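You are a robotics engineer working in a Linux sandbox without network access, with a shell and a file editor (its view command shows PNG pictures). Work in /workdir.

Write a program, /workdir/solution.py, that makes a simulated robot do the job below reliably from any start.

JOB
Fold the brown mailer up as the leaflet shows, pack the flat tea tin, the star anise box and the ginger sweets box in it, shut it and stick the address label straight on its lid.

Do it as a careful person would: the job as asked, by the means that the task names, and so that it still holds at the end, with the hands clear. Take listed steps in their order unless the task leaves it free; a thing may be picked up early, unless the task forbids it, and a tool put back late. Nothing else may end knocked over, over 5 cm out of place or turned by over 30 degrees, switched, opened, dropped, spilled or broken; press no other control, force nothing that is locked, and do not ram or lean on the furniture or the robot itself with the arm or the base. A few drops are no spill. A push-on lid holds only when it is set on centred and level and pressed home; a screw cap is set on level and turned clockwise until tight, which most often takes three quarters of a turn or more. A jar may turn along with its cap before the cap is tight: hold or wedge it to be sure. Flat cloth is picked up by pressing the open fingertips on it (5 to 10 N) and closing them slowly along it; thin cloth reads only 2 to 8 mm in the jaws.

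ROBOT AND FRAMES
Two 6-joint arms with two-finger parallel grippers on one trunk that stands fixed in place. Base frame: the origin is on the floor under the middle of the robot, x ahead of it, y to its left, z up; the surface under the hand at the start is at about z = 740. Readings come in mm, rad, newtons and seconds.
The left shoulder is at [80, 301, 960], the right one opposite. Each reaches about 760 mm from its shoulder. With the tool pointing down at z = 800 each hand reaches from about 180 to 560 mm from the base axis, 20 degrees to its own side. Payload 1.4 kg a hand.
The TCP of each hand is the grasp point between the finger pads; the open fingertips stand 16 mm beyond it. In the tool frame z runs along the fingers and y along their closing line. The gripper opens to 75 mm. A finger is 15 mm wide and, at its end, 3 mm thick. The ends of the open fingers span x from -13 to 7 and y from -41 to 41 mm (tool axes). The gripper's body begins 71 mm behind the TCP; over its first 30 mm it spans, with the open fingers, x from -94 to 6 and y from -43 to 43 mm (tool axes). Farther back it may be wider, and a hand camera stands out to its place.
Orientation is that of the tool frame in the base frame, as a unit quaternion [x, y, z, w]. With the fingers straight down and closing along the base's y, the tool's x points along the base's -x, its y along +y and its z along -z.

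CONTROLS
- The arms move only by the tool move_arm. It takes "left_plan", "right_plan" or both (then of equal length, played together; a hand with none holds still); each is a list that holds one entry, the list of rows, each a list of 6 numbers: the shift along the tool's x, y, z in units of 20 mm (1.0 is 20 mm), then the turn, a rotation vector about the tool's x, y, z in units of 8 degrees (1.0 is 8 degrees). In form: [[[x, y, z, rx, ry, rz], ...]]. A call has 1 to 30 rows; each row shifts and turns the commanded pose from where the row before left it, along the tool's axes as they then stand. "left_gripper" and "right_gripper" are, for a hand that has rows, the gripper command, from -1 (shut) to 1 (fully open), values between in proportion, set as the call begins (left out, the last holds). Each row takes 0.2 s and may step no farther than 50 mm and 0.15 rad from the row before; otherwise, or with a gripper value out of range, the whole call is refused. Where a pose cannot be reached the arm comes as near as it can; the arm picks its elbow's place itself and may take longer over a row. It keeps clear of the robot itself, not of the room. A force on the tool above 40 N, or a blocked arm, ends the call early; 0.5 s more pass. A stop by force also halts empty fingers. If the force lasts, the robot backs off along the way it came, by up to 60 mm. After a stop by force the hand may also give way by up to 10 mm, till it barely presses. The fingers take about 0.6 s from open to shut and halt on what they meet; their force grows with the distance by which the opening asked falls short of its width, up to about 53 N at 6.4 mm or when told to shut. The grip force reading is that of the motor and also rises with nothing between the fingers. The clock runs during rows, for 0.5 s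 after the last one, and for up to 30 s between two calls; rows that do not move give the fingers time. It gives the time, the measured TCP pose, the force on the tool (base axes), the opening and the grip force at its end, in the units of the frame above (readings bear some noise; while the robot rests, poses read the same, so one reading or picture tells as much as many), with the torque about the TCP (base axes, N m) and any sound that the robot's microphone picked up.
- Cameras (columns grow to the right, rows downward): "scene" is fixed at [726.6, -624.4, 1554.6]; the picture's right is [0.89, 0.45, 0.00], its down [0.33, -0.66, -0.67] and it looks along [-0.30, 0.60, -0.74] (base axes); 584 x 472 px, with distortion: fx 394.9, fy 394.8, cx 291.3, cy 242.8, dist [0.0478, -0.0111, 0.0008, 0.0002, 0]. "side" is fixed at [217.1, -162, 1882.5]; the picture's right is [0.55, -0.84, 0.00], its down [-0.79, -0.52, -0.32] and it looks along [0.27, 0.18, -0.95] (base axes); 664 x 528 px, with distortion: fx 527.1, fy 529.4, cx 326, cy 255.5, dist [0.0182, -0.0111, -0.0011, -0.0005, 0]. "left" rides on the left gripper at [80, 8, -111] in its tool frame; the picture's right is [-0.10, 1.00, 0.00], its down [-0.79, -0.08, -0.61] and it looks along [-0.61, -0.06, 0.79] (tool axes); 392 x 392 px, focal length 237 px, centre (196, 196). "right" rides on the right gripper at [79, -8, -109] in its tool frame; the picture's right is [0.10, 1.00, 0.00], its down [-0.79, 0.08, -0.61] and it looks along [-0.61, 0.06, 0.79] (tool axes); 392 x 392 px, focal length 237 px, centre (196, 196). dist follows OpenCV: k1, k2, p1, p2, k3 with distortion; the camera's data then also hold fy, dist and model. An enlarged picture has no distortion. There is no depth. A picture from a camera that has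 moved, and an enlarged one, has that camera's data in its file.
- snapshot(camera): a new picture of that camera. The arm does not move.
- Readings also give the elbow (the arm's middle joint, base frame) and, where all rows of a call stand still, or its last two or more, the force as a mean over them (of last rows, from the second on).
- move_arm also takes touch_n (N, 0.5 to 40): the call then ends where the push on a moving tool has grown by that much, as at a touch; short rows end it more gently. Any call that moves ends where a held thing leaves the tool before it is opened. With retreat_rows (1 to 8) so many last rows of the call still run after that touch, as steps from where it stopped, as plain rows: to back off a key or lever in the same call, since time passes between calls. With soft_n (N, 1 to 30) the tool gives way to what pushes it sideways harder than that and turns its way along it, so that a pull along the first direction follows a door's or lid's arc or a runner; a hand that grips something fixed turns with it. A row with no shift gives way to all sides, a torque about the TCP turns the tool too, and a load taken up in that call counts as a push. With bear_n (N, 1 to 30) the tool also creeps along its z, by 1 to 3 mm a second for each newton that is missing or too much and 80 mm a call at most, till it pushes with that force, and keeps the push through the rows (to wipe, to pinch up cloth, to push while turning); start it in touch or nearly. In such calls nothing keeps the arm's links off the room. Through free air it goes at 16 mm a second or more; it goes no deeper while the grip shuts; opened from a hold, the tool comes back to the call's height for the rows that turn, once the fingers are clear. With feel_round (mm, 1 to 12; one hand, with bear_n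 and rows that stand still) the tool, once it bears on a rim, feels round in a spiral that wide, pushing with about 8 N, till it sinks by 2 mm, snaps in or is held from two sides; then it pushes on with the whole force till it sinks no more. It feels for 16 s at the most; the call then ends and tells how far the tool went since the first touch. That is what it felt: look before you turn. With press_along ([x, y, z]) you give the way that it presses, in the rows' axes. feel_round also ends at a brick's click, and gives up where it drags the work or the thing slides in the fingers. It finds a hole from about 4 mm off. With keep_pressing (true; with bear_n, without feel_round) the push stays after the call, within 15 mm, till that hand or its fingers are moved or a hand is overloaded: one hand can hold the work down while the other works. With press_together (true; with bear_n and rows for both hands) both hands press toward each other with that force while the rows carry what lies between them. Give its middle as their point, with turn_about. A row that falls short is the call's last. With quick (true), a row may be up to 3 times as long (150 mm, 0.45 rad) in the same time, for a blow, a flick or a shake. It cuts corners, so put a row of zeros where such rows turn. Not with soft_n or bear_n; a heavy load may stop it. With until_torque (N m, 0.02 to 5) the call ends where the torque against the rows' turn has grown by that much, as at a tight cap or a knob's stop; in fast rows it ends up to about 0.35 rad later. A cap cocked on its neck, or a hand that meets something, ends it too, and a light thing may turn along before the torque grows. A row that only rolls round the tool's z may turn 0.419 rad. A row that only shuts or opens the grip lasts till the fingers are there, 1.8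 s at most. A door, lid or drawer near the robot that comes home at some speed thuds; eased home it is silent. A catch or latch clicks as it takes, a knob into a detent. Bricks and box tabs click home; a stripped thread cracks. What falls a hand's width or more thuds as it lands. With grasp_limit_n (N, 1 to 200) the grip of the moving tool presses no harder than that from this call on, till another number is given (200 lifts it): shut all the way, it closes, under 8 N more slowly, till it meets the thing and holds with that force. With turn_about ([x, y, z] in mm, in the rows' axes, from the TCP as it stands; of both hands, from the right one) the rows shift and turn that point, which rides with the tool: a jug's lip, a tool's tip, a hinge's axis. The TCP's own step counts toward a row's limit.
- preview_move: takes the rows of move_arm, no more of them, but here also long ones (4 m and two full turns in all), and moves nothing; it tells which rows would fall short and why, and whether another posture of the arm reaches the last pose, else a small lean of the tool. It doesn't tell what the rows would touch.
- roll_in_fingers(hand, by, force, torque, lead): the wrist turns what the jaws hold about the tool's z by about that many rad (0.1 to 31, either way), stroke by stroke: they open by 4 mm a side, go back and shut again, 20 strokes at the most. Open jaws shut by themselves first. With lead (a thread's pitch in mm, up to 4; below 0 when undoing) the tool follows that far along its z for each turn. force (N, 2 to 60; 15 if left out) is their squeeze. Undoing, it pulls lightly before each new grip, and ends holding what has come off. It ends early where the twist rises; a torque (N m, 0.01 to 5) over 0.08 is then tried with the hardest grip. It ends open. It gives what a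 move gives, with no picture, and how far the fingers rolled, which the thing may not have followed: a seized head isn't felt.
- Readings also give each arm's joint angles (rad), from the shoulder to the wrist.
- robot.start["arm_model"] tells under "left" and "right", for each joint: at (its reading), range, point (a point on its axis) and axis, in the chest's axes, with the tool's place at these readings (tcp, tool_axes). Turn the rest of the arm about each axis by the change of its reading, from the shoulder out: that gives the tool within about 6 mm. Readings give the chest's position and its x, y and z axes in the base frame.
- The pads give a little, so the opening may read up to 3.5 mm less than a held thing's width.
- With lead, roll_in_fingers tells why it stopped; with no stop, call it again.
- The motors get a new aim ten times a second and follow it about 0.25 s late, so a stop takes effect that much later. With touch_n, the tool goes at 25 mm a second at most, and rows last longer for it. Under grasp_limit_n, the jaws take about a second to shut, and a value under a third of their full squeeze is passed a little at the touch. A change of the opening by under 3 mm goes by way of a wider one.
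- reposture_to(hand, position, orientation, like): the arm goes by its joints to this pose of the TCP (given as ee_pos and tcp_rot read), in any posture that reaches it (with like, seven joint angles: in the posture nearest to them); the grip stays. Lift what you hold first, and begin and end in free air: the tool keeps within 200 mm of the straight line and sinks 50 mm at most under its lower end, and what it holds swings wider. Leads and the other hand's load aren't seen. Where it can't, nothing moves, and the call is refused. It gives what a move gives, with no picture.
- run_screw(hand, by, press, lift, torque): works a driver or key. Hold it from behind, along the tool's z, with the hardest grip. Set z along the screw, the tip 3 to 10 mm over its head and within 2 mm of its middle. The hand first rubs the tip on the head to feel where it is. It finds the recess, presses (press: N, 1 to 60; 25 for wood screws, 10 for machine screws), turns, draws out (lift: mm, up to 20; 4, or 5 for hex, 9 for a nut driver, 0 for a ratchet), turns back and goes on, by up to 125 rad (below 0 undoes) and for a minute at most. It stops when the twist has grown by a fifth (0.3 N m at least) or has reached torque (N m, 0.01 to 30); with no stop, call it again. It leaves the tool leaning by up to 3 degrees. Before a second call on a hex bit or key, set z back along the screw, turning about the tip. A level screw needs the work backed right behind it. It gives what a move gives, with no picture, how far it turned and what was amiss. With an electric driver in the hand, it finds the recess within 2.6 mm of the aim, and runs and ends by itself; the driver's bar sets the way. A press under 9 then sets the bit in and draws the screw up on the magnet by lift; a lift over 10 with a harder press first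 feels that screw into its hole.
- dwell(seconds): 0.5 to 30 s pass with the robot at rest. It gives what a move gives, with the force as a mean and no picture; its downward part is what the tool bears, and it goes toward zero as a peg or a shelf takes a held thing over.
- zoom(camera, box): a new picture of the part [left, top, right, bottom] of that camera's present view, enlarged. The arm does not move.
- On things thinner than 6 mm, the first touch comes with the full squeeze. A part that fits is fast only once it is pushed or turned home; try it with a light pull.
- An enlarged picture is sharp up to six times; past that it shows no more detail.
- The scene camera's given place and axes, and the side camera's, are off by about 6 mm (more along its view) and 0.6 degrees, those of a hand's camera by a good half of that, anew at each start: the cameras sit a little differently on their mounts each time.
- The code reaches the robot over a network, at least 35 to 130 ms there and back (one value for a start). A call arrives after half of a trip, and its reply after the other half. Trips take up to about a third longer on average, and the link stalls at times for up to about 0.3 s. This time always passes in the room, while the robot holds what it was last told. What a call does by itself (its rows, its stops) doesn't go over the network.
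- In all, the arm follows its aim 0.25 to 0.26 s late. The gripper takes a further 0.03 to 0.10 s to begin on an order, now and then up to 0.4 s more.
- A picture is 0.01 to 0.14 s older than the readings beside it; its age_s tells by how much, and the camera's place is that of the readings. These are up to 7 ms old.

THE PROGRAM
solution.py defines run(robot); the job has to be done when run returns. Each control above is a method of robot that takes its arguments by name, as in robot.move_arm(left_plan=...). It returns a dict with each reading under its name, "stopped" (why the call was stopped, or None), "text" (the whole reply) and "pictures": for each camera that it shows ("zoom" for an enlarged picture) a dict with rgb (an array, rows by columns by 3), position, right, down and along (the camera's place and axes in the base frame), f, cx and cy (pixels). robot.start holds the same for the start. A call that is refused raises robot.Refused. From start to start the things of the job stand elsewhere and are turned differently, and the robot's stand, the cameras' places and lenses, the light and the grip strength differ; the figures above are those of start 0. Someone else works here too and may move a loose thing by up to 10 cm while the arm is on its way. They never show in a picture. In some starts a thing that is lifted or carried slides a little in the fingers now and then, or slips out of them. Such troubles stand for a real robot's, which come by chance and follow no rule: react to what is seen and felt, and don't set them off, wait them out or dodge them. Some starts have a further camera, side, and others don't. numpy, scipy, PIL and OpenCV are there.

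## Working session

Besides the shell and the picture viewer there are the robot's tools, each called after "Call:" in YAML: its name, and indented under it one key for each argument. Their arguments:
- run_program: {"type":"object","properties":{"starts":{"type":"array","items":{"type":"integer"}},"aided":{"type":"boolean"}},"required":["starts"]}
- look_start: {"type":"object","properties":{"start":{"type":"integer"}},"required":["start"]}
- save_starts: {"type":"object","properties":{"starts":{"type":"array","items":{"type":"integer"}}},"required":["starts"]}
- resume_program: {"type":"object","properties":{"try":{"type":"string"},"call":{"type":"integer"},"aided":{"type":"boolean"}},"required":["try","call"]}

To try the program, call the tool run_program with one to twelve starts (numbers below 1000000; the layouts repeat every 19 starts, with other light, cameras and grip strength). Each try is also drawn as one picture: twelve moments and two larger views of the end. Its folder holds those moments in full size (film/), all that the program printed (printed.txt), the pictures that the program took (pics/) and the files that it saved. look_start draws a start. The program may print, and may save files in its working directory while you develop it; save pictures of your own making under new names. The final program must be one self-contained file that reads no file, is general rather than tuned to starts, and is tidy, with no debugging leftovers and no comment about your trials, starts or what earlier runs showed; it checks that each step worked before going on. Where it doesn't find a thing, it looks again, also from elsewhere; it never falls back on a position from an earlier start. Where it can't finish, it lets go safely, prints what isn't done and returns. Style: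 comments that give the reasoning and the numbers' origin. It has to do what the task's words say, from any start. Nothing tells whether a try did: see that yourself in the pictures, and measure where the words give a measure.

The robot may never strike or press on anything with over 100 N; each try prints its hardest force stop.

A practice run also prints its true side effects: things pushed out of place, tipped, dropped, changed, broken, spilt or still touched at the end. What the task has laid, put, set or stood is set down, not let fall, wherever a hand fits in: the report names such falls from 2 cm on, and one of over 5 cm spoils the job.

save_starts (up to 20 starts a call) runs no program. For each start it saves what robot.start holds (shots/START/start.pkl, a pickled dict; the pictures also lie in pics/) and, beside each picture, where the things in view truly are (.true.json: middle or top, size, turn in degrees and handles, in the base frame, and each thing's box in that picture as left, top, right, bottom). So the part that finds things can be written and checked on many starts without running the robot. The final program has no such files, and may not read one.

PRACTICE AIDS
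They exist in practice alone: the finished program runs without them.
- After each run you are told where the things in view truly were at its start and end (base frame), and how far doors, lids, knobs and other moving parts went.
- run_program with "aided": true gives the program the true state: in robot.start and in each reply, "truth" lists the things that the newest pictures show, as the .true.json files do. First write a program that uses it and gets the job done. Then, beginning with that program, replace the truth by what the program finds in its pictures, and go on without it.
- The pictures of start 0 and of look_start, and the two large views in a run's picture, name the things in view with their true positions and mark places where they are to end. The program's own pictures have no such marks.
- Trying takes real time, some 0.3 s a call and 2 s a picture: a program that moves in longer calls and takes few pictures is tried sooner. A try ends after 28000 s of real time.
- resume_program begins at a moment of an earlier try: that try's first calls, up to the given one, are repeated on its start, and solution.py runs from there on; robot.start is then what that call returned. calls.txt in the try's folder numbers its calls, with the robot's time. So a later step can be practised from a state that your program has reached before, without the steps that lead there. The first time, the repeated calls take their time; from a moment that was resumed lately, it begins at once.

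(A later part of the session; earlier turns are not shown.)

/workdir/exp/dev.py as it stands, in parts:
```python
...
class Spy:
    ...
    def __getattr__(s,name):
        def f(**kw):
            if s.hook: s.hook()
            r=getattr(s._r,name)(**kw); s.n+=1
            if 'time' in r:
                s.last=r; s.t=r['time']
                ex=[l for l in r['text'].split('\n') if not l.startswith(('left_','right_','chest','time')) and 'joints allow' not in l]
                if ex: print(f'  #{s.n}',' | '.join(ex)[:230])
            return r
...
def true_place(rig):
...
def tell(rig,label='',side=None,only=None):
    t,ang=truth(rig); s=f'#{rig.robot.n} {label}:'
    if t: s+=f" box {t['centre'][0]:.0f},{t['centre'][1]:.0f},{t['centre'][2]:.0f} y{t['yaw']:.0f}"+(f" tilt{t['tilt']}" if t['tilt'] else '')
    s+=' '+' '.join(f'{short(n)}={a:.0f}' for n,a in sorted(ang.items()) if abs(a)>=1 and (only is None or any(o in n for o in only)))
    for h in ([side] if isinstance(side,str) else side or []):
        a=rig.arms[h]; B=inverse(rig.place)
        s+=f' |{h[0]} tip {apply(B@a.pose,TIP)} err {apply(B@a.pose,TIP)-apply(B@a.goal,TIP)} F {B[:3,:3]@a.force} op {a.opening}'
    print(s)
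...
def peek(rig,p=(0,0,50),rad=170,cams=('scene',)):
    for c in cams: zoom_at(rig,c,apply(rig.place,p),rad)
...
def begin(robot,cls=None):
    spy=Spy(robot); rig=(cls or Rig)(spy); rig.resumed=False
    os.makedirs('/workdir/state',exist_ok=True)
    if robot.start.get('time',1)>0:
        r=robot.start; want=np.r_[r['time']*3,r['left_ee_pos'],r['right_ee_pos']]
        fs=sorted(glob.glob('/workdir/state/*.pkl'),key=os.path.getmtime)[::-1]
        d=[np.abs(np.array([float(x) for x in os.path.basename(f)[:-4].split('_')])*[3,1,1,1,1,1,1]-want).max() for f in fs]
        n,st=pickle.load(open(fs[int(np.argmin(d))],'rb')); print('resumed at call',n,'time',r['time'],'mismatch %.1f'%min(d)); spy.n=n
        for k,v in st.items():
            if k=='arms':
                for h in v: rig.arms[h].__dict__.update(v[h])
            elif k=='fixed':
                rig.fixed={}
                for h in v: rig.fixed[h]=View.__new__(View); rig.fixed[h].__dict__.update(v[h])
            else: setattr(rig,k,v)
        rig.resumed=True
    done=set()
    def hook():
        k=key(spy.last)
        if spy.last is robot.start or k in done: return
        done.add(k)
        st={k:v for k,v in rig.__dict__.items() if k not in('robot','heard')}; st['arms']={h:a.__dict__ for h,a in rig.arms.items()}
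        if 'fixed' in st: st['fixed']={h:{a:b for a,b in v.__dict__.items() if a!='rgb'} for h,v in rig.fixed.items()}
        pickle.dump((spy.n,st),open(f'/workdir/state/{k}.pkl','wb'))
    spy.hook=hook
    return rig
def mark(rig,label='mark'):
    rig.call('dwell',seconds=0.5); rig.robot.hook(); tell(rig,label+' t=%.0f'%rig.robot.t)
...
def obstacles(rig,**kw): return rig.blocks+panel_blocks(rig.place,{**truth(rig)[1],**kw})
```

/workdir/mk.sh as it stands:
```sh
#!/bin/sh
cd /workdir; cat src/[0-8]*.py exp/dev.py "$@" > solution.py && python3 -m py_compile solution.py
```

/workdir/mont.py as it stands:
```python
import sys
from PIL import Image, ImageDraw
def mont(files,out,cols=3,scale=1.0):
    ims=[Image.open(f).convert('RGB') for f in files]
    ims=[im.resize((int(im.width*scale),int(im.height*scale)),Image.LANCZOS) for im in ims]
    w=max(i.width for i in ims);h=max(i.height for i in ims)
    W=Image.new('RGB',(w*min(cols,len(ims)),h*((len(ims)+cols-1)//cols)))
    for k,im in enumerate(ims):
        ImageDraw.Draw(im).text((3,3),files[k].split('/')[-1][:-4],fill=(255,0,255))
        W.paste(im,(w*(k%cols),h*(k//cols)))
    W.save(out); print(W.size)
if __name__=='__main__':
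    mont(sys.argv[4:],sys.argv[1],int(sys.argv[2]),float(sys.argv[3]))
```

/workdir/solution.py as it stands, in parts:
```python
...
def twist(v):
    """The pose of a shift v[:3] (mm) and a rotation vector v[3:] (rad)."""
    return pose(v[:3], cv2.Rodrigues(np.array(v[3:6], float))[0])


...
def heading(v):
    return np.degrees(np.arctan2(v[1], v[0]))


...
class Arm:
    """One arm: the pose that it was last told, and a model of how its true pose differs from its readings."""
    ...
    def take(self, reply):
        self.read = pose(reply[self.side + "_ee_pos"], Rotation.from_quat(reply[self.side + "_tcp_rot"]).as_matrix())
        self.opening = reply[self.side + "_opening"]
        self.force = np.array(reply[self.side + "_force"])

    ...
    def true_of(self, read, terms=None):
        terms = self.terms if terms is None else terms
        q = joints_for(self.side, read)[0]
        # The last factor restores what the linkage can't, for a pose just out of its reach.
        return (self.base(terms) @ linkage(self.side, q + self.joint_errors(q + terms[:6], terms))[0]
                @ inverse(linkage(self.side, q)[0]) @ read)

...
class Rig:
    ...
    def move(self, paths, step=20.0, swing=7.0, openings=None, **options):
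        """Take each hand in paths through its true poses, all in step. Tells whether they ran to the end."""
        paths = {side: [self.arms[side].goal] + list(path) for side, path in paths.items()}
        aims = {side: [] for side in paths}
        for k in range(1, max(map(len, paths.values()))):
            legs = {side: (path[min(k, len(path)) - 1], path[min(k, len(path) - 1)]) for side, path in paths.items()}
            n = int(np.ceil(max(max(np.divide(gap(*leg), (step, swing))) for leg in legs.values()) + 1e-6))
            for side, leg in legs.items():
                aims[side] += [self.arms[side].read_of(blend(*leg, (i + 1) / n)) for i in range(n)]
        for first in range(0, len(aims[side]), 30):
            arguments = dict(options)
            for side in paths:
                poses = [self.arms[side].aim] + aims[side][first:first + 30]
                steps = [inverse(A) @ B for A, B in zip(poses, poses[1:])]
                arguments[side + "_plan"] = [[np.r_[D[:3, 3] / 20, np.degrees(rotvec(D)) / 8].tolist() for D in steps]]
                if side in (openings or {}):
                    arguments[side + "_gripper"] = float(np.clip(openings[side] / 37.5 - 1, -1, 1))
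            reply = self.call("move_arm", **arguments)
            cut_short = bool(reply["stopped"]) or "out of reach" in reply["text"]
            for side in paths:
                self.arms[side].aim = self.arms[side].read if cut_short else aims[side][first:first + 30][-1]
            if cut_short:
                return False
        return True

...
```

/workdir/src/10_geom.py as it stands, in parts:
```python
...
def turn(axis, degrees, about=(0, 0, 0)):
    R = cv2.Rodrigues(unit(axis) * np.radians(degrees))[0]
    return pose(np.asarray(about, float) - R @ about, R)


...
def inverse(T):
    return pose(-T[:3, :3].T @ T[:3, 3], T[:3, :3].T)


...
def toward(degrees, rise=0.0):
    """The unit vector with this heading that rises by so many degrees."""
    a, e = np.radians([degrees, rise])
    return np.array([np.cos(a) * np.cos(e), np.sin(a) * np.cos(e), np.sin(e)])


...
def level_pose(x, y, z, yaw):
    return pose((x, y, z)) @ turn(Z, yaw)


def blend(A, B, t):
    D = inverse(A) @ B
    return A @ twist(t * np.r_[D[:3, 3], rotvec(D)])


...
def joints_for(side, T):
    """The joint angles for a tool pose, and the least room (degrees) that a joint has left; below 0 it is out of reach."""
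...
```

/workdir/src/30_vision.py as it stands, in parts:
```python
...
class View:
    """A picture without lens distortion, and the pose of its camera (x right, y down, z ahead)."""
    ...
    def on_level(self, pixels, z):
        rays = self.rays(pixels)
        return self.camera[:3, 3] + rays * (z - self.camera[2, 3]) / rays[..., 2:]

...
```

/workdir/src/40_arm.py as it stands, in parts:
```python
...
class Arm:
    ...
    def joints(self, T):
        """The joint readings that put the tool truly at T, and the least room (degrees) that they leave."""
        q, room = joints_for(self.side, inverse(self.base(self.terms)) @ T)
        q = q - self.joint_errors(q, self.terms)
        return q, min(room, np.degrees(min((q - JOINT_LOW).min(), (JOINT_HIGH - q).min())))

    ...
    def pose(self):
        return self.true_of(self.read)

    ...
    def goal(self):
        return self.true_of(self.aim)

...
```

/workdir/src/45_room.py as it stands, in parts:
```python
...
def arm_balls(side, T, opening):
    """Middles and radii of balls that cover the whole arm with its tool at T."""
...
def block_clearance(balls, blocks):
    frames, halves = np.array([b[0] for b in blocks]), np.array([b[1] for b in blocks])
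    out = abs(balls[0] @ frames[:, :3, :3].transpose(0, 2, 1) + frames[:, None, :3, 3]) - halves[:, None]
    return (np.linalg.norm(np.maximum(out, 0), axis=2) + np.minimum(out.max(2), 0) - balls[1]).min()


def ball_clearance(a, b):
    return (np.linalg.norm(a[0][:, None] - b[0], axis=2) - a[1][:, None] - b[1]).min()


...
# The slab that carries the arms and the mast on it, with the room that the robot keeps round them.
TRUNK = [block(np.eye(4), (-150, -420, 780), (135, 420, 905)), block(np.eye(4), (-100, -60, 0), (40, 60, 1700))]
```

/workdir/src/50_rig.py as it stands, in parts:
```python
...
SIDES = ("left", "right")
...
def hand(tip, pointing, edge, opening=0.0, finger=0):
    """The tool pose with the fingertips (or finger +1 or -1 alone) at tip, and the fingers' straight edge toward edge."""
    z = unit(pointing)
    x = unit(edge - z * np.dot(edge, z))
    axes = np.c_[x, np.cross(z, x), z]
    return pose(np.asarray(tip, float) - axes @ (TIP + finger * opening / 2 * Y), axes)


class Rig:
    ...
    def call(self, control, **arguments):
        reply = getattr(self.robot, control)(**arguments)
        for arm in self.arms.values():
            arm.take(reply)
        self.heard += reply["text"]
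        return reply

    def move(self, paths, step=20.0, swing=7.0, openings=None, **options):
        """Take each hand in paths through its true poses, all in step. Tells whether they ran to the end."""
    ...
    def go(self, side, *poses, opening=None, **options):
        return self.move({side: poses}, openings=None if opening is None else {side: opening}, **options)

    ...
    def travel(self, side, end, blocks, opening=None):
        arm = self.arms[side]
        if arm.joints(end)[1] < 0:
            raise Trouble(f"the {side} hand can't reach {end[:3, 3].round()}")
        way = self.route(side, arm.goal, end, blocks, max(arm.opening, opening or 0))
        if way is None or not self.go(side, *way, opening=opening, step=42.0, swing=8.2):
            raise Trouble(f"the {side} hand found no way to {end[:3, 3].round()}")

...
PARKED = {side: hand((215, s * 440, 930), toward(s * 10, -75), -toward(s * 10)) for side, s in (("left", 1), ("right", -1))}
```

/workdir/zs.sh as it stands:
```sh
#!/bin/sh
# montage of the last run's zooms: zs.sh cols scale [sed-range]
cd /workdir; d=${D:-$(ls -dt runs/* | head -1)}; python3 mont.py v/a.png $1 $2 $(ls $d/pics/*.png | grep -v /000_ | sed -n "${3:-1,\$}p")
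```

```bash
cd /workdir && head -3 runs/011_start5/printed.txt; sed -i "s/'chest','time'))/'chest','time','stops so far'))/" exp/dev.py
cat >> exp/dev.py <<'E'
def press(rig,Ts,depth=3.5):
    rig.move({h:[pose([0,0,4])@T,pose([0,0,-depth+1])@T] for h,T in Ts.items()},step=8)
    dz={h:rig.arms[h].pose[2,3]-rig.arms[h].goal[2,3]-depth for h in Ts}
    rig.move({h:[pose([0,0,dz[h]])@rig.arms[h].goal] for h in Ts})
E
cat > exp/e4.py <<'E'
def run(robot):
    rig=begin(robot); B=rig.place
    Ts={'left':B@hand((-70,20,3),toward(0,-70),-Y),'right':B@hand((70,20,3),toward(180,-70),-Y)}
    for h in Ts: rig.travel(h,pose([0,0,12])@Ts[h],obstacles(rig))
    press(rig,Ts); tell(rig,'press',SIDES)
    N=level_pose(320,30,740,-90); G={h:inverse(B)@rig.arms[h].goal for h in Ts}
    rig.move({h:[blend(B,N,t)@G[h] for t in np.linspace(.1,1,10)] for h in Ts}); tell(rig,'drag',SIDES)
    rig.move({h:[pose([0,0,15])@rig.arms[h].pose] for h in Ts}); B=rig.place=true_place(rig); tell(rig,'up')
    rig.travel('right',PARKED['right'],obstacles(rig))
    T=B@hand((-50,20,3),toward(0,-60),-Y); rig.travel('left',pose([0,0,12])@T,obstacles(rig)); press(rig,{'left':T},5); tell(rig,'hold','left')
    def P(an,r=52): return B@hand((55,-59-r*np.cos(np.radians(an)),r*np.sin(np.radians(an))),toward(150,-25),-Y)
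    print([round(rig.arms['right'].joints(P(a))[1]) for a in range(-20,170,20)])
    rig.travel('right',P(15,90),obstacles(rig)); rig.go('right',P(-15,90),P(-25),step=10); tell(rig,'under','right'); peek(rig,rad=200)
    last=-20
    for an in (10,30,60,90,120,150):
        rig.go('right',*[P(x) for x in range(last,an+1,10)],step=10);tell(rig,an,'right')
        if an in(150,): peek(rig)
        last=max(-20,an-100)
        rig.go('right',*[P(x) for x in range(an,last,-20)],P(last),step=20);tell(rig,'rel')
    rig.call('dwell',seconds=10);tell(rig,'wait',SIDES)
    mark(rig)
E
./mk.sh exp/e4.py
```

```text
resumed at call 58 time 152.8 mismatch 0.5
#60 hold: box 351,77,741 y-101  |r tip [49.3 -0.9  1.1] err [-0.7 -0.9  7.1] F [ 8.8 -0.6 16.8] op 0.0
#64 el60 z-1 push16 at [-232.8    0.     1.7] 13N [-218.7   -0.4   21.1] F[-2.1  3.8 -2.3] [0.2, 0.4, 0.3]
```

Call:
resume_program:
  try: "runs/006_start5"
  call: 58
  aided: true

```text
start 5: the program crashed; ended at 177 s after 10 calls; force stops 0; side effects: parcel is still touched; picture: runs/012_start5/film.png
truly, at the start (base frame, mm): brown mailer middle [351.0, 77.0, 741.0], turned -101.0 degrees; flat tea tin middle [357.0, 367.0, 748.0], turned 117.0 degrees; brown mailer inside top [355.0, 76.0, 743.0], turned -101.0 degrees; star anise box middle [500.0, 462.0, 748.0], turned 99.0 degrees; ginger sweets box middle [573.0, 297.0, 748.0], turned -51.0 degrees; address label middle [387.0, -320.0, 815.0], turned -79.0 degrees; brown mailer right front ear middle [238.0, -20.0, 741.0], turned to -0.0 degrees (shut 90.0, open 0.0); brown mailer left inner wall middle [390.0, 276.0, 741.0], turned to 0.0 degrees (shut 90.0, open 0.0); brown mailer right outer wall middle [327.0, -49.0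, 741.0], turned to -0.0 degrees (shut 90.0, open 0.0); brown mailer right wall top middle [319.0, -86.0, 741.0], turned to 0.0 degrees (shut 90.0, open 0.0); brown mailer left wall top middle [383.0, 239.0, 741.0], turned to 0.0 degrees (shut 90.0, open 0.0); brown mailer front wall middle [259.0, 94.0, 741.0], turned to 0.0 degrees (shut 90.0, open 0.0); brown mailer right inner wall middle [312.0, -123.0, 741.0], turned to 0.0 degrees (shut 90.0, open 0.0); brown mailer left outer wall middle [375.0, 202.0, 741.0], turned to -0.0 degrees (shut 90.0, open 0.0); brown mailer left front ear middle [283.0, 208.0, 741.0], turned to -0.0 degrees (shut 90.0, open 0.0); brown mailer right back ear middle [419.0, -55.0, 741.0], turned to 0.0 degrees (shut 90.0, open 0.0)
truly, at the end (base frame, mm): brown mailer middle [330.0, 44.0, 741.0], turned -97.0 degrees; flat tea tin middle [357.0, 367.0, 748.0], turned 117.0 degrees; brown mailer inside top [334.0, 44.0, 743.0], turned -97.0 degrees; star anise box middle [500.0, 462.0, 748.0], turned 99.0 degrees; ginger sweets box middle [573.0, 297.0, 748.0], turned -51.0 degrees; address label middle [387.0, -320.0, 815.0], turned -79.0 degrees; brown mailer left outer wall middle [347.0, 171.0, 741.0], turned to 0.0 degrees (shut 90.0, open 0.0); brown mailer back wall middle [423.0, 32.0, 741.0], turned to 0.0 degrees (shut 90.0, open 0.0); brown mailer left back ear middle [437.0, 148.0, 742.0], turned to 0.0 degrees (shut 90.0, open 0.0); brown mailer left wall top middle [352.0, 209.0, 742.0], turned to 0.0 degrees (shut 90.0, open 0.0); brown mailer front wall middle [238.0, 57.0, 742.0], turned to 0.2 degrees (shut 90.0, open 0.0); brown mailer left front ear middle [254.0, 172.0, 742.0], turned to 0.0 degrees (shut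 90.0, open 0.0); brown mailer left inner wall middle [357.0, 246.0, 742.0], turned to 0.0 degrees (shut 90.0, open 0.0); brown mailer left lid wing middle [528.0, 127.0, 742.0], turned to 0.0 degrees (shut 90.0, open 0.0); brown mailer lid middle [514.0, 20.0, 742.0], turned to -0.0 degrees (shut 90.0, open 0.0); brown mailer right outer wall middle [314.0, -82.0, 742.0], turned to 0.0 degrees (shut 90.0, open 0.0)
truly, parts that move: brown mailer right front ear turns from 90 (shut) to 0 (open) degrees: -0 at the start, -0 to -0 on the way, 0 at the end; brown mailer left inner wall turns from 90 (shut) to 0 (open) degrees: 0 at the start, 0 to 0 on the way, 0 at the end; brown mailer right outer wall turns from 90 (shut) to 0 (open) degrees: -0 at the start, -0 to 0.1 on the way, 0 at the end; brown mailer right wall top turns from 90 (shut) to 0 (open) degrees: 0 at the start, -0.1 to 0 on the way, -0.1 at the end; brown mailer left wall top turns from 90 (shut) to 0 (open) degrees: 0 at the start, 0 to 0 on the way, 0 at the end; brown mailer front wall turns from 90 (shut) to 0 (open) degrees: 0 at the start, 0 to 0.2 on the way, 0.2 at the end; brown mailer right inner wall turns from 90 (shut) to 0 (open) degrees: 0 at the start, 0 to 0 on the way, -0 at the end; brown mailer left outer wall turns from 90 (shut) to 0 (open) degrees: -0 at the start, -0 to -0 on the way, 0 at the end
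resumed at call 58 time 152.8 mismatch 0.5
#62 press: box 351,77,741 y-101  |l tip [-69.2  19.1   2.9] err [ 0.8 -0.8  3.3] F [-0.9 -0.2  7.2] op 0.0 |r tip [69.6 18.7  2.5] err [-0.4 -1.2  3.2] F [ 2.8 -1.9  7.5] op 0.0
#63 drag: box 332,46,741 y-98  |l tip [-26.   -1.7   3. ] err [-5.2 13.8  3.4] F [-6.8  3.3 11.8] op 0.0 |r tip [107.   13.1   2.9] err [-9.7  1.7  3.6] F [-1.5  0.1  1.8] op 0.0
#64 up: box 330,45,741 y-97 
#68 hold: box 330,44,741 y-97  |l tip [-48.1  19.5   3.3] err [ 1.9 -0.4  5.1] F [-1.7 -3.   6.6] op 0.0
[-33, -31, -27, -22, -15, -10, -6, -5, -5, -7]
Traceback (most recent call last):
  File "solution.py", line 744, in run
    rig.travel('right',P(15,90),obstacles(rig)); rig.go('right',P(-15,90),P(-25),step=10); tell(rig,'under','right'); peek(rig,rad=200)
    ~~~~~~~~~~^^^^^^^^^^^^^^^^^^^^^^^^^^^^^^^^^
  File "solution.py", line 574, in travel
    raise Trouble(f"the {side} hand can't reach {end[:3, 3].round()}")
<run_path>.Trouble: the right hand can't reach [171.  -4. 770.]
```

```bash
cd /workdir; ./zs.sh 4 0.8
```

```text
ls: cannot access 'runs/012_start5/pics/*.png': No such file or directory
Traceback (most recent call last):
  File "/workdir/mont.py", line 13, in <module>
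    mont(sys.argv[4:],sys.argv[1],int(sys.argv[2]),float(sys.argv[3]))
    ~~~~^^^^^^^^^^^^^^^^^^^^^^^^^^^^^^^^^^^^^^^^^^^^^^^^^^^^^^^^^^^^^^
  File "/workdir/mont.py", line 6, in mont
    w=max(i.width for i in ims);h=max(i.height for i in ims)
ValueError: max() iterable argument is empty
```

```bash
cd /workdir && cat > lib.py <<'E'
import glob
exec(''.join(open(f).read() for f in sorted(glob.glob('/workdir/src/[0-8]*.py'))+['/workdir/exp/dev.py']))
E
cat > reach.py <<'E'
from lib import *
# for each tip: for each heading, range of dip angles reachable (any of 4 rolls: edge down/left/right)
for tip in ([200,-50,740],[250,0,740],[300,0,760],[350,0,780],[400,0,780],[450,0,800],[520,0,800],[400,-120,780],[400,100,800],[420,0,900]):
    s=f'{tip}'.ljust(18)
    for hd in range(-45,226,30):
        ok=[el for el in range(0,90,5) if max(joints_for('right',hand(tip,toward(hd,-el),toward(hd+180,el-90))@turn(Z,r))[1] for r in(0,90,-90,180))>3]
        s+=f' {hd}:'+(f'{min(ok)}-{max(ok)}' if ok else '-').ljust(5)
    print(s)
E
python3 reach.py
```

```text
[200, -50, 740]    -45:20-85 -15:5-85  15:5-85  45:35-85 75:40-85 105:5-85  135:5-85  165:20-85 195:35-85 225:45-85
[250, 0, 740]      -45:35-85 -15:5-85  15:10-85 45:30-85 75:30-85 105:10-85 135:10-85 165:35-85 195:50-85 225:60-85
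[300, 0, 760]      -45:30-85 -15:5-85  15:15-85 45:25-85 75:20-85 105:5-85  135:20-85 165:50-85 195:60-85 225:65-85
[350, 0, 780]      -45:30-85 -15:5-85  15:15-85 45:20-85 75:15-85 105:5-85  135:30-85 165:65-85 195:65-85 225:70-85
[400, 0, 780]      -45:30-85 -15:5-85  15:15-85 45:20-85 75:10-85 105:5-85  135:45-85 165:75-85 195:75-85 225:80-85
[450, 0, 800]      -45:25-85 -15:0-85  15:10-85 45:15-85 75:5-85  105:5-85  135:55-85 165:-     195:80-85 225:85-85
[520, 0, 800]      -45:-     -15:0-70  15:5-85  45:5-85  75:0-70  105:10-75 135:-     165:-     195:-     225:-    
[400, -120, 780]   -45:5-85  -15:10-85 15:25-85 45:20-85 75:5-85  105:10-85 135:45-85 165:55-85 195:65-85 225:65-85
[400, 100, 800]    -45:85-85 -15:0-85  15:5-80  45:10-85 75:5-85  105:0-75  135:60-85 165:85-85 195:-     225:-    
[420, 0, 900]      -45:45-85 -15:0-85  15:5-85  45:5-85  75:0-85  105:5-85  135:75-85 165:-     195:-     225:-    
```

```bash
cd /workdir && cat > exp/e4.py <<'E'
def run(robot):
    rig=begin(robot); B=rig.place
    T=B@hand((-50,20,3),toward(0,-60),-Y); press(rig,{'left':T},6); tell(rig,'hold','left')
    def P(an,r=52): return B@hand((55,-59-r*np.cos(np.radians(an)),r*np.sin(np.radians(an))),toward(140,-45),toward(50))
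    print([round(rig.arms['right'].joints(P(a))[1]) for a in range(-20,170,20)])
    rig.travel('right',P(15,85),obstacles(rig)); rig.go('right',P(-15,80),P(-20,58),step=10); tell(rig,'under','right'); peek(rig,rad=200)
    last=-10
    for an in (10,30,60,90,120,150):
        rig.go('right',*[P(x) for x in range(last,an+1,10)],step=10);tell(rig,an,'right')
        if an in(150,): peek(rig)
        last=max(-10,an-100)
        rig.go('right',*[P(x) for x in range(an,last,-20)],P(last),step=20);tell(rig,'rel')
    rig.call('dwell',seconds=10);tell(rig,'wait',SIDES)
    mark(rig)
E
./mk.sh exp/e4.py; python3 -c "
from lib import *
B=level_pose(330,44,740,-97)
for e in (50,230):
  def P(an,r=52): return B@hand((55,-59-r*np.cos(np.radians(an)),r*np.sin(np.radians(an))),toward(140,-45),toward(e))
  print([(round(joints_for('right',T)[1]),round(block_clearance(arm_balls('right',T,0),TRUNK))) for T in [P(15,85),P(-15,80),P(0),P(90),P(150)]])
"
```

```text
[(25, -81), (26, -89), (24, -68), (24, -16), (26, 11)]
[(7, -77), (8, -53), (12, -65), (16, -13), (22, 32)]
```

```bash
cd /workdir && cat > exp/e4.py <<'E'
def run(robot):
    rig=begin(robot); B=rig.place
    T=B@hand((-50,20,3),toward(0,-60),-Y); press(rig,{'left':T},6); tell(rig,'hold','left')
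    def P(an,r=42): return B@hand((90+r*np.cos(np.radians(an)),-103,r*np.sin(np.radians(an))),toward(185,-30),-Z)
    print([round(rig.arms['right'].joints(P(a))[1]) for a in range(-20,170,20)])
    def P(an,r=42): return B@hand((90+r*np.cos(np.radians(an)),-103,r*np.sin(np.radians(an))),toward(190,-33),Y)
    print([round(rig.arms['right'].joints(P(a))[1]) for a in range(-20,170,20)])
    rig.travel('right',P(15,75),obstacles(rig)); rig.go('right',P(-7,70),P(-12,46),step=10); tell(rig,'under','right'); peek(rig,rad=200)
    last=-10
    for an in (10,30,60,90,120,150):
        rig.go('right',*[P(x) for x in range(last,an+1,10)],step=10);tell(rig,an,'right')
        if an in(150,): peek(rig)
        last=max(-10,an-110)
        rig.go('right',*[P(x) for x in range(an,last,-20)],P(last),step=20);tell(rig,'rel')
    rig.call('dwell',seconds=10);tell(rig,'wait',SIDES)
    mark(rig)
E
./mk.sh exp/e4.py; python3 -c "
from lib import *
v=View(pickle.load(open('shots/13/start.pkl','rb'))['pictures']['scene'])
for z in (880,900,920): print(z,v.on_level([(384,326),(524,322),(345,118)],z).ravel())
v=View(pickle.load(open('shots/0/start.pkl','rb'))['pictures']['scene'])
for z in (880,900,920): print(z,v.on_level([(14,274),(93,316),(290,150)],z).ravel())
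"
```

```text
880 [ 184.5  441.9  880.   -61.5  439.   880.   176.8 -342.3  880. ]
900 [ 189.2  461.2  900.   -50.5  458.4  900.   181.7 -302.9  900. ]
920 [ 193.8  480.5  920.   -39.5  477.7  920.   186.5 -263.5  920. ]
880 [ -40.8 -427.9  880.   189.6 -428.5  880.   281.5  249.5  880. ]
900 [ -18.  -433.8  900.   205.5 -434.3  900.   294.7  223.6  900. ]
920 [   4.7 -439.6  920.   221.5 -440.1  920.   307.9  197.7  920. ]
```

Call:
resume_program:
  try: "runs/012_start5"
  call: 66
  aided: true

```text
start 5: the program crashed; ended at 177 s after 2 calls; force stops 0; side effects: parcel is still touched; picture: runs/013_start5/film.png
truly, at the start (base frame, mm): brown mailer middle [351.0, 77.0, 741.0], turned -101.0 degrees; flat tea tin middle [357.0, 367.0, 748.0], turned 117.0 degrees; brown mailer inside top [355.0, 76.0, 743.0], turned -101.0 degrees; star anise box middle [500.0, 462.0, 748.0], turned 99.0 degrees; ginger sweets box middle [573.0, 297.0, 748.0], turned -51.0 degrees; address label middle [387.0, -320.0, 815.0], turned -79.0 degrees; brown mailer right front ear middle [238.0, -20.0, 741.0], turned to -0.0 degrees (shut 90.0, open 0.0); brown mailer left inner wall middle [390.0, 276.0, 741.0], turned to 0.0 degrees (shut 90.0, open 0.0); brown mailer right outer wall middle [327.0, -49.0, 741.0], turned to -0.0 degrees (shut 90.0, open 0.0); brown mailer right wall top middle [319.0, -86.0, 741.0], turned to 0.0 degrees (shut 90.0, open 0.0); brown mailer left wall top middle [383.0, 239.0, 741.0], turned to 0.0 degrees (shut 90.0, open 0.0); brown mailer front wall middle [259.0, 94.0, 741.0], turned to 0.0 degrees (shut 90.0, open 0.0); brown mailer right inner wall middle [312.0, -123.0, 741.0], turned to 0.0 degrees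 (shut 90.0, open 0.0); brown mailer left outer wall middle [375.0, 202.0, 741.0], turned to -0.0 degrees (shut 90.0, open 0.0); brown mailer left front ear middle [283.0, 208.0, 741.0], turned to -0.0 degrees (shut 90.0, open 0.0); brown mailer right back ear middle [419.0, -55.0, 741.0], turned to 0.0 degrees (shut 90.0, open 0.0)
truly, at the end (base frame, mm): brown mailer middle [330.0, 44.0, 741.0], turned -97.0 degrees; flat tea tin middle [357.0, 367.0, 748.0], turned 117.0 degrees; brown mailer inside top [334.0, 44.0, 743.0], turned -97.0 degrees; star anise box middle [500.0, 462.0, 748.0], turned 99.0 degrees; ginger sweets box middle [573.0, 297.0, 748.0], turned -51.0 degrees; address label middle [387.0, -320.0, 815.0], turned -79.0 degrees; brown mailer left outer wall middle [347.0, 171.0, 741.0], turned to 0.0 degrees (shut 90.0, open 0.0); brown mailer back wall middle [423.0, 32.0, 741.0], turned to 0.0 degrees (shut 90.0, open 0.0); brown mailer left back ear middle [437.0, 148.0, 742.0], turned to 0.0 degrees (shut 90.0, open 0.0); brown mailer left wall top middle [352.0, 209.0, 742.0], turned to 0.0 degrees (shut 90.0, open 0.0); brown mailer left front ear middle [254.0, 172.0, 742.0], turned to 0.0 degrees (shut 90.0, open 0.0); brown mailer front wall middle [238.0, 57.0, 742.0], turned to 0.2 degrees (shut 90.0, open 0.0); brown mailer left inner wall middle [357.0, 246.0, 742.0], turned to 0.0 degrees (shut 90.0, open 0.0); brown mailer left lid wing middle [528.0, 127.0, 742.0], turned to 0.0 degrees (shut 90.0, open 0.0); brown mailer lid middle [514.0, 20.0, 742.0], turned to -0.0 degrees (shut 90.0, open 0.0); brown mailer right outer wall middle [314.0, -82.0, 742.0], turned to 0.0 degrees (shut 90.0, open 0.0)
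truly, parts that move: brown mailer right front ear turns from 90 (shut) to 0 (open) degrees: -0 at the start, -0 to -0 on the way, 0 at the end; brown mailer left inner wall turns from 90 (shut) to 0 (open) degrees: 0 at the start, 0 to 0 on the way, 0 at the end; brown mailer right outer wall turns from 90 (shut) to 0 (open) degrees: -0 at the start, -0 to 0.1 on the way, 0 at the end; brown mailer right wall top turns from 90 (shut) to 0 (open) degrees: 0 at the start, -0.1 to 0 on the way, -0.1 at the end; brown mailer left wall top turns from 90 (shut) to 0 (open) degrees: 0 at the start, 0 to 0 on the way, 0 at the end; brown mailer front wall turns from 90 (shut) to 0 (open) degrees: 0 at the start, 0 to 0.2 on the way, 0.2 at the end; brown mailer right inner wall turns from 90 (shut) to 0 (open) degrees: 0 at the start, 0 to 0 on the way, -0 at the end; brown mailer left outer wall turns from 90 (shut) to 0 (open) degrees: -0 at the start, -0 to -0 on the way, 0 at the end
resumed at call 66 time 174.7 mismatch 0.6
#68 hold: box 330,44,741 y-97  |l tip [-47.9  19.3   3. ] err [ 2.1 -0.6  6.1] F [-3.6 -2.1  9.9] op 0.0
[2, 4, 3, 3, 5, 7, 9, 12, 14, 16]
[-16, -13, -7, -2, -2, 0, 3, 5, 8, 6]
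Traceback (most recent call last):
  File "solution.py", line 739, in run
    rig.travel('right',P(15,75),obstacles(rig)); rig.go('right',P(-7,70),P(-12,46),step=10); tell(rig,'under','right'); peek(rig,rad=200)
    ~~~~~~~~~~^^^^^^^^^^^^^^^^^^^^^^^^^^^^^^^^^
  File "solution.py", line 574, in travel
    raise Trouble(f"the {side} hand can't reach {end[:3, 3].round()}")
<run_path>.Trouble: the right hand can't reach [ 205. -117.  768.]
```

```bash
cd /workdir && sed -i 's/(-150, -420, 780), (135, 420, 905)/(-70, -430, 810), (182, 430, 870)/' src/45_room.py
sed -i "s/pickle.dump((spy.n,st)/st['last_reply']=spy.last; pickle.dump((spy.n,st)/" exp/dev.py
cat > dry.py <<'E'
"""dry.py RUN CALL : run solution.py against ideal kinematics from a saved state"""
import sys,re
exec(open('solution.py').read().replace("spy.hook=hook","spy.hook=lambda:None"))
t=[float(l.split()[1]) for l in open(glob.glob(f'runs/{int(sys.argv[1].split(":")[0]):03d}_*{(sys.argv[1].split(":")+[""])[1]}')[0]+'/calls.txt') if l.split()[0]==sys.argv[2]][0]
fs=[f for f in sorted(glob.glob('state/*.pkl'),key=os.path.getmtime) if abs(float(os.path.basename(f).split('_')[0])-t)<0.35 and pickle.load(open(f,'rb'))[0]==int(sys.argv[2])]
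n,st=pickle.load(open(fs[-1],'rb'))
class Mock:
    class Refused(Exception): pass
    def __init__(s):
        s.T={h:st['arms'][h]['read'] for h in SIDES}; s.op={h:st['arms'][h]['opening'] for h in SIDES}; s.t=t; s.n=n
        B=st['place']; s.truth=st.get('last_reply',{}).get('truth') or [{'name':'brown mailer','centre':B[:3,3],'yaw':heading(B[:3,0]),'tilt':0}]
        s.start=s.reply(); s.T={h:st['arms'][h]['aim'] for h in SIDES}
    def reply(s):
        r={'time':s.t,'text':'','stopped':None,'truth':s.truth,'pictures':{}}
        for h in SIDES: r.update({h+'_ee_pos':s.T[h][:3,3],h+'_tcp_rot':Rotation.from_matrix(s.T[h][:3,:3]).as_quat(),h+'_opening':s.op[h],h+'_force':[0,0,0]})
        return r
    def move_arm(s,**k):
        s.n+=1; w={}
        for i in range(len((k.get('left_plan') or k['right_plan'])[0])):
            for h in SIDES:
                if h+'_plan' in k:
                    r=np.array(k[h+'_plan'][0][i]); assert np.linalg.norm(r[:3])<2.5 and np.linalg.norm(r[3:])<1.074,r
                    s.T[h]=s.T[h]@twist(np.r_[r[:3]*20,np.radians(r[3:]*8)])
                    if h+'_gripper' in k: s.op[h]=round((k[h+'_gripper']+1)*37.5,1)
            s.t+=.2
            b={}
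            for h in SIDES:
                a=Arm.__new__(Arm); a.__dict__.update(st['arms'][h]); b[h]=arm_balls(h,a.true_of(s.T[h]),s.op[h])
                for nm,v in (('room',joints_for(h,s.T[h])[1]-1),('trunk',block_clearance(b[h],TRUNK)-8),('blocks',block_clearance(b[h],st['blocks'][3:])-3)):
                    if v<0 and h+'_plan' in k: w[h+' '+nm]=min(w.get(h+' '+nm,0),round(v,1))
            v=ball_clearance(b['left'],b['right'])
            if v<10: w['hands']=min(w.get('hands',99),round(v,1))
        if w: print(f'  !! #{s.n}',{a:float(b) for a,b in w.items()})
        s.t+=.6; return s.reply()
    def dwell(s,seconds): s.n+=1; s.t+=seconds; return s.reply()
    def zoom(s,**k): s.n+=1; return {}
tell=lambda *a,**k:None
m=Mock(); run(m); print('dry ok: %d calls, %.0f s'%(m.n-n,m.t-t))
E
sed -i '/def P(an,r=42).*toward(190,-33)/d; /print(\[round/d; s/toward(185,-30),-Z/toward(200,-33),-Z/' exp/e4.py; ./mk.sh exp/e4.py; python3 dry.py 12 66 2>&1 | tail
```

```text
  #80 
  !! #81 {'right trunk': -14.7}
  #81 
  !! #82 {'right trunk': -14.7}
  #82 
  !! #84 {'right trunk': -10.6}
  #84 
  #85 
  #86 
dry ok: 20 calls, 44 s
```

```bash
cd /workdir && ls && ls src exp runs state | head -100 && wc -l src/*.py exp/*.py *.py
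```

```text
__pycache__
cal1.py
cal2.py
cal3.py
cal_out.pkl
dry.py
exp
geo0.py
kin0.py
lib.py
mk.sh
mont.py
pics
reach.py
rect.py
rect2.py
runs
shots
solution.py
src
start0
state
tr.py
v
zs.sh
exp:
base0.py
dev.py
e1.py
e2.py
e3.py
e4.py

runs:
002_start11
003_start14
004_start5
005_start1
005_start14
005_start5
006_start5
007_start5
008_start5
009_start5
010_start5
011_start5
012_start5
013_start5

src:
00_head.py
10_geom.py
20_mailer.py
30_vision.py
40_arm.py
45_room.py
50_rig.py

state:
101.9_215_437_946_307_-82_890.pkl
106.3_215_437_946_265_78_880.pkl
110.7_215_437_946_412_104_845.pkl
114.5_215_437_946_492_-97_890.pkl
121.7_215_437_946_272_23_876.pkl
124.0_215_437_946_237_27_907.pkl
127.8_215_437_946_351_-38_892.pkl
131.5_215_437_946_353_-130_867.pkl
136.2_215_437_946_561_-25_826.pkl
142.7_215_437_946_343_67_880.pkl
150.6_215_437_946_242_-446_952.pkl
151.7_215_437_946_207_-447_948.pkl
152.8_215_437_946_207_-448_948.pkl
157.4_359_112_771_207_-448_948.pkl
157.5_386_147_770_207_-448_948.pkl
158.2_215_437_946_343_32_773.pkl
158.2_359_111_761_207_-448_948.pkl
159.0_359_111_759_207_-448_948.pkl
159.6_215_437_946_341_32_759.pkl
159.7_358_111_759_207_-448_948.pkl
16.8_241_134_902_214_-440_948.pkl
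160.5_358_110_758_207_-448_948.pkl
162.7_386_147_770_357_6_771.pkl
163.9_386_146_758_357_7_760.pkl
164.2_399_317_775_341_33_759.pkl
164.6_385_146_758_357_8_759.pkl
165.6_397_311_762_341_33_759.pkl
165.7_358_110_758_308_-161_773.pkl
166.4_358_110_758_306_-161_762.pkl
167.2_355_107_758_345_-29_758.pkl
167.2_358_110_758_306_-161_760.pkl
167.8_396_301_762_341_33_759.pkl
168.0_358_110_758_306_-161_758.pkl
168.2_354_107_772_345_-29_772.pkl
168.8_358_110_758_306_-156_758.pkl
169.6_358_110_758_307_-153_758.pkl
169.9_393_288_781_341_33_759.pkl
170.4_358_110_758_307_-151_758.pkl
170.9_398_314_783_341_33_759.pkl
171.2_358_110_758_307_-151_759.pkl
172.0_358_110_758_308_-150_763.pkl
172.5_399_316_763_341_33_759.pkl
172.8_358_110_758_310_-149_770.pkl
173.2_354_107_772_208_-449_948.pkl
173.6_358_110_758_310_-144_776.pkl
174.4_358_110_758_311_-136_782.pkl
174.5_397_305_763_341_33_759.pkl
174.7_358_98_769_208_-449_948.pkl
175.2_358_110_758_312_-127_787.pkl
175.8_358_97_757_208_-448_948.pkl
175.8_358_97_757_208_-449_948.pkl
176.5_358_110_758_312_-126_787.pkl
176.7_394_295_782_341_33_759.pkl
177.2_358_110_757_312_-126_788.pkl
177.6_358_110_758_309_-142_801.pkl
177.7_358_110_758_307_-152_776.pkl
177.7_399_317_783_341_33_759.pkl
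179.0_358_110_758_312_-142_772.pkl
179.2_398_315_763_341_33_759.pkl
179.4_358_110_758_312_-143_774.pkl
180.4_358_110_758_311_-140_758.pkl
181.0_358_110_757_312_-141_758.pkl
181.2_358_110_758_311_-140_758.pkl
181.4_395_300_763_341_33_759.pkl
181.9_358_110_757_312_-139_758.pkl
181.9_358_110_758_311_-140_758.pkl
    7 src/00_head.py
  110 src/10_geom.py
   70 src/20_mailer.py
   85 src/30_vision.py
   90 src/40_arm.py
   58 src/45_room.py
  209 src/50_rig.py
   31 exp/base0.py
  102 exp/dev.py
   13 exp/e1.py
   28 exp/e2.py
    2 exp/e3.py
   13 exp/e4.py
   25 cal1.py
   31 cal2.py
   30 cal3.py
   38 dry.py
   13 geo0.py
   14 kin0.py
    2 lib.py
   13 mont.py
    8 reach.py
   21 rect.py
   16 rect2.py
  744 solution.py
   13 tr.py
 1786 total
```

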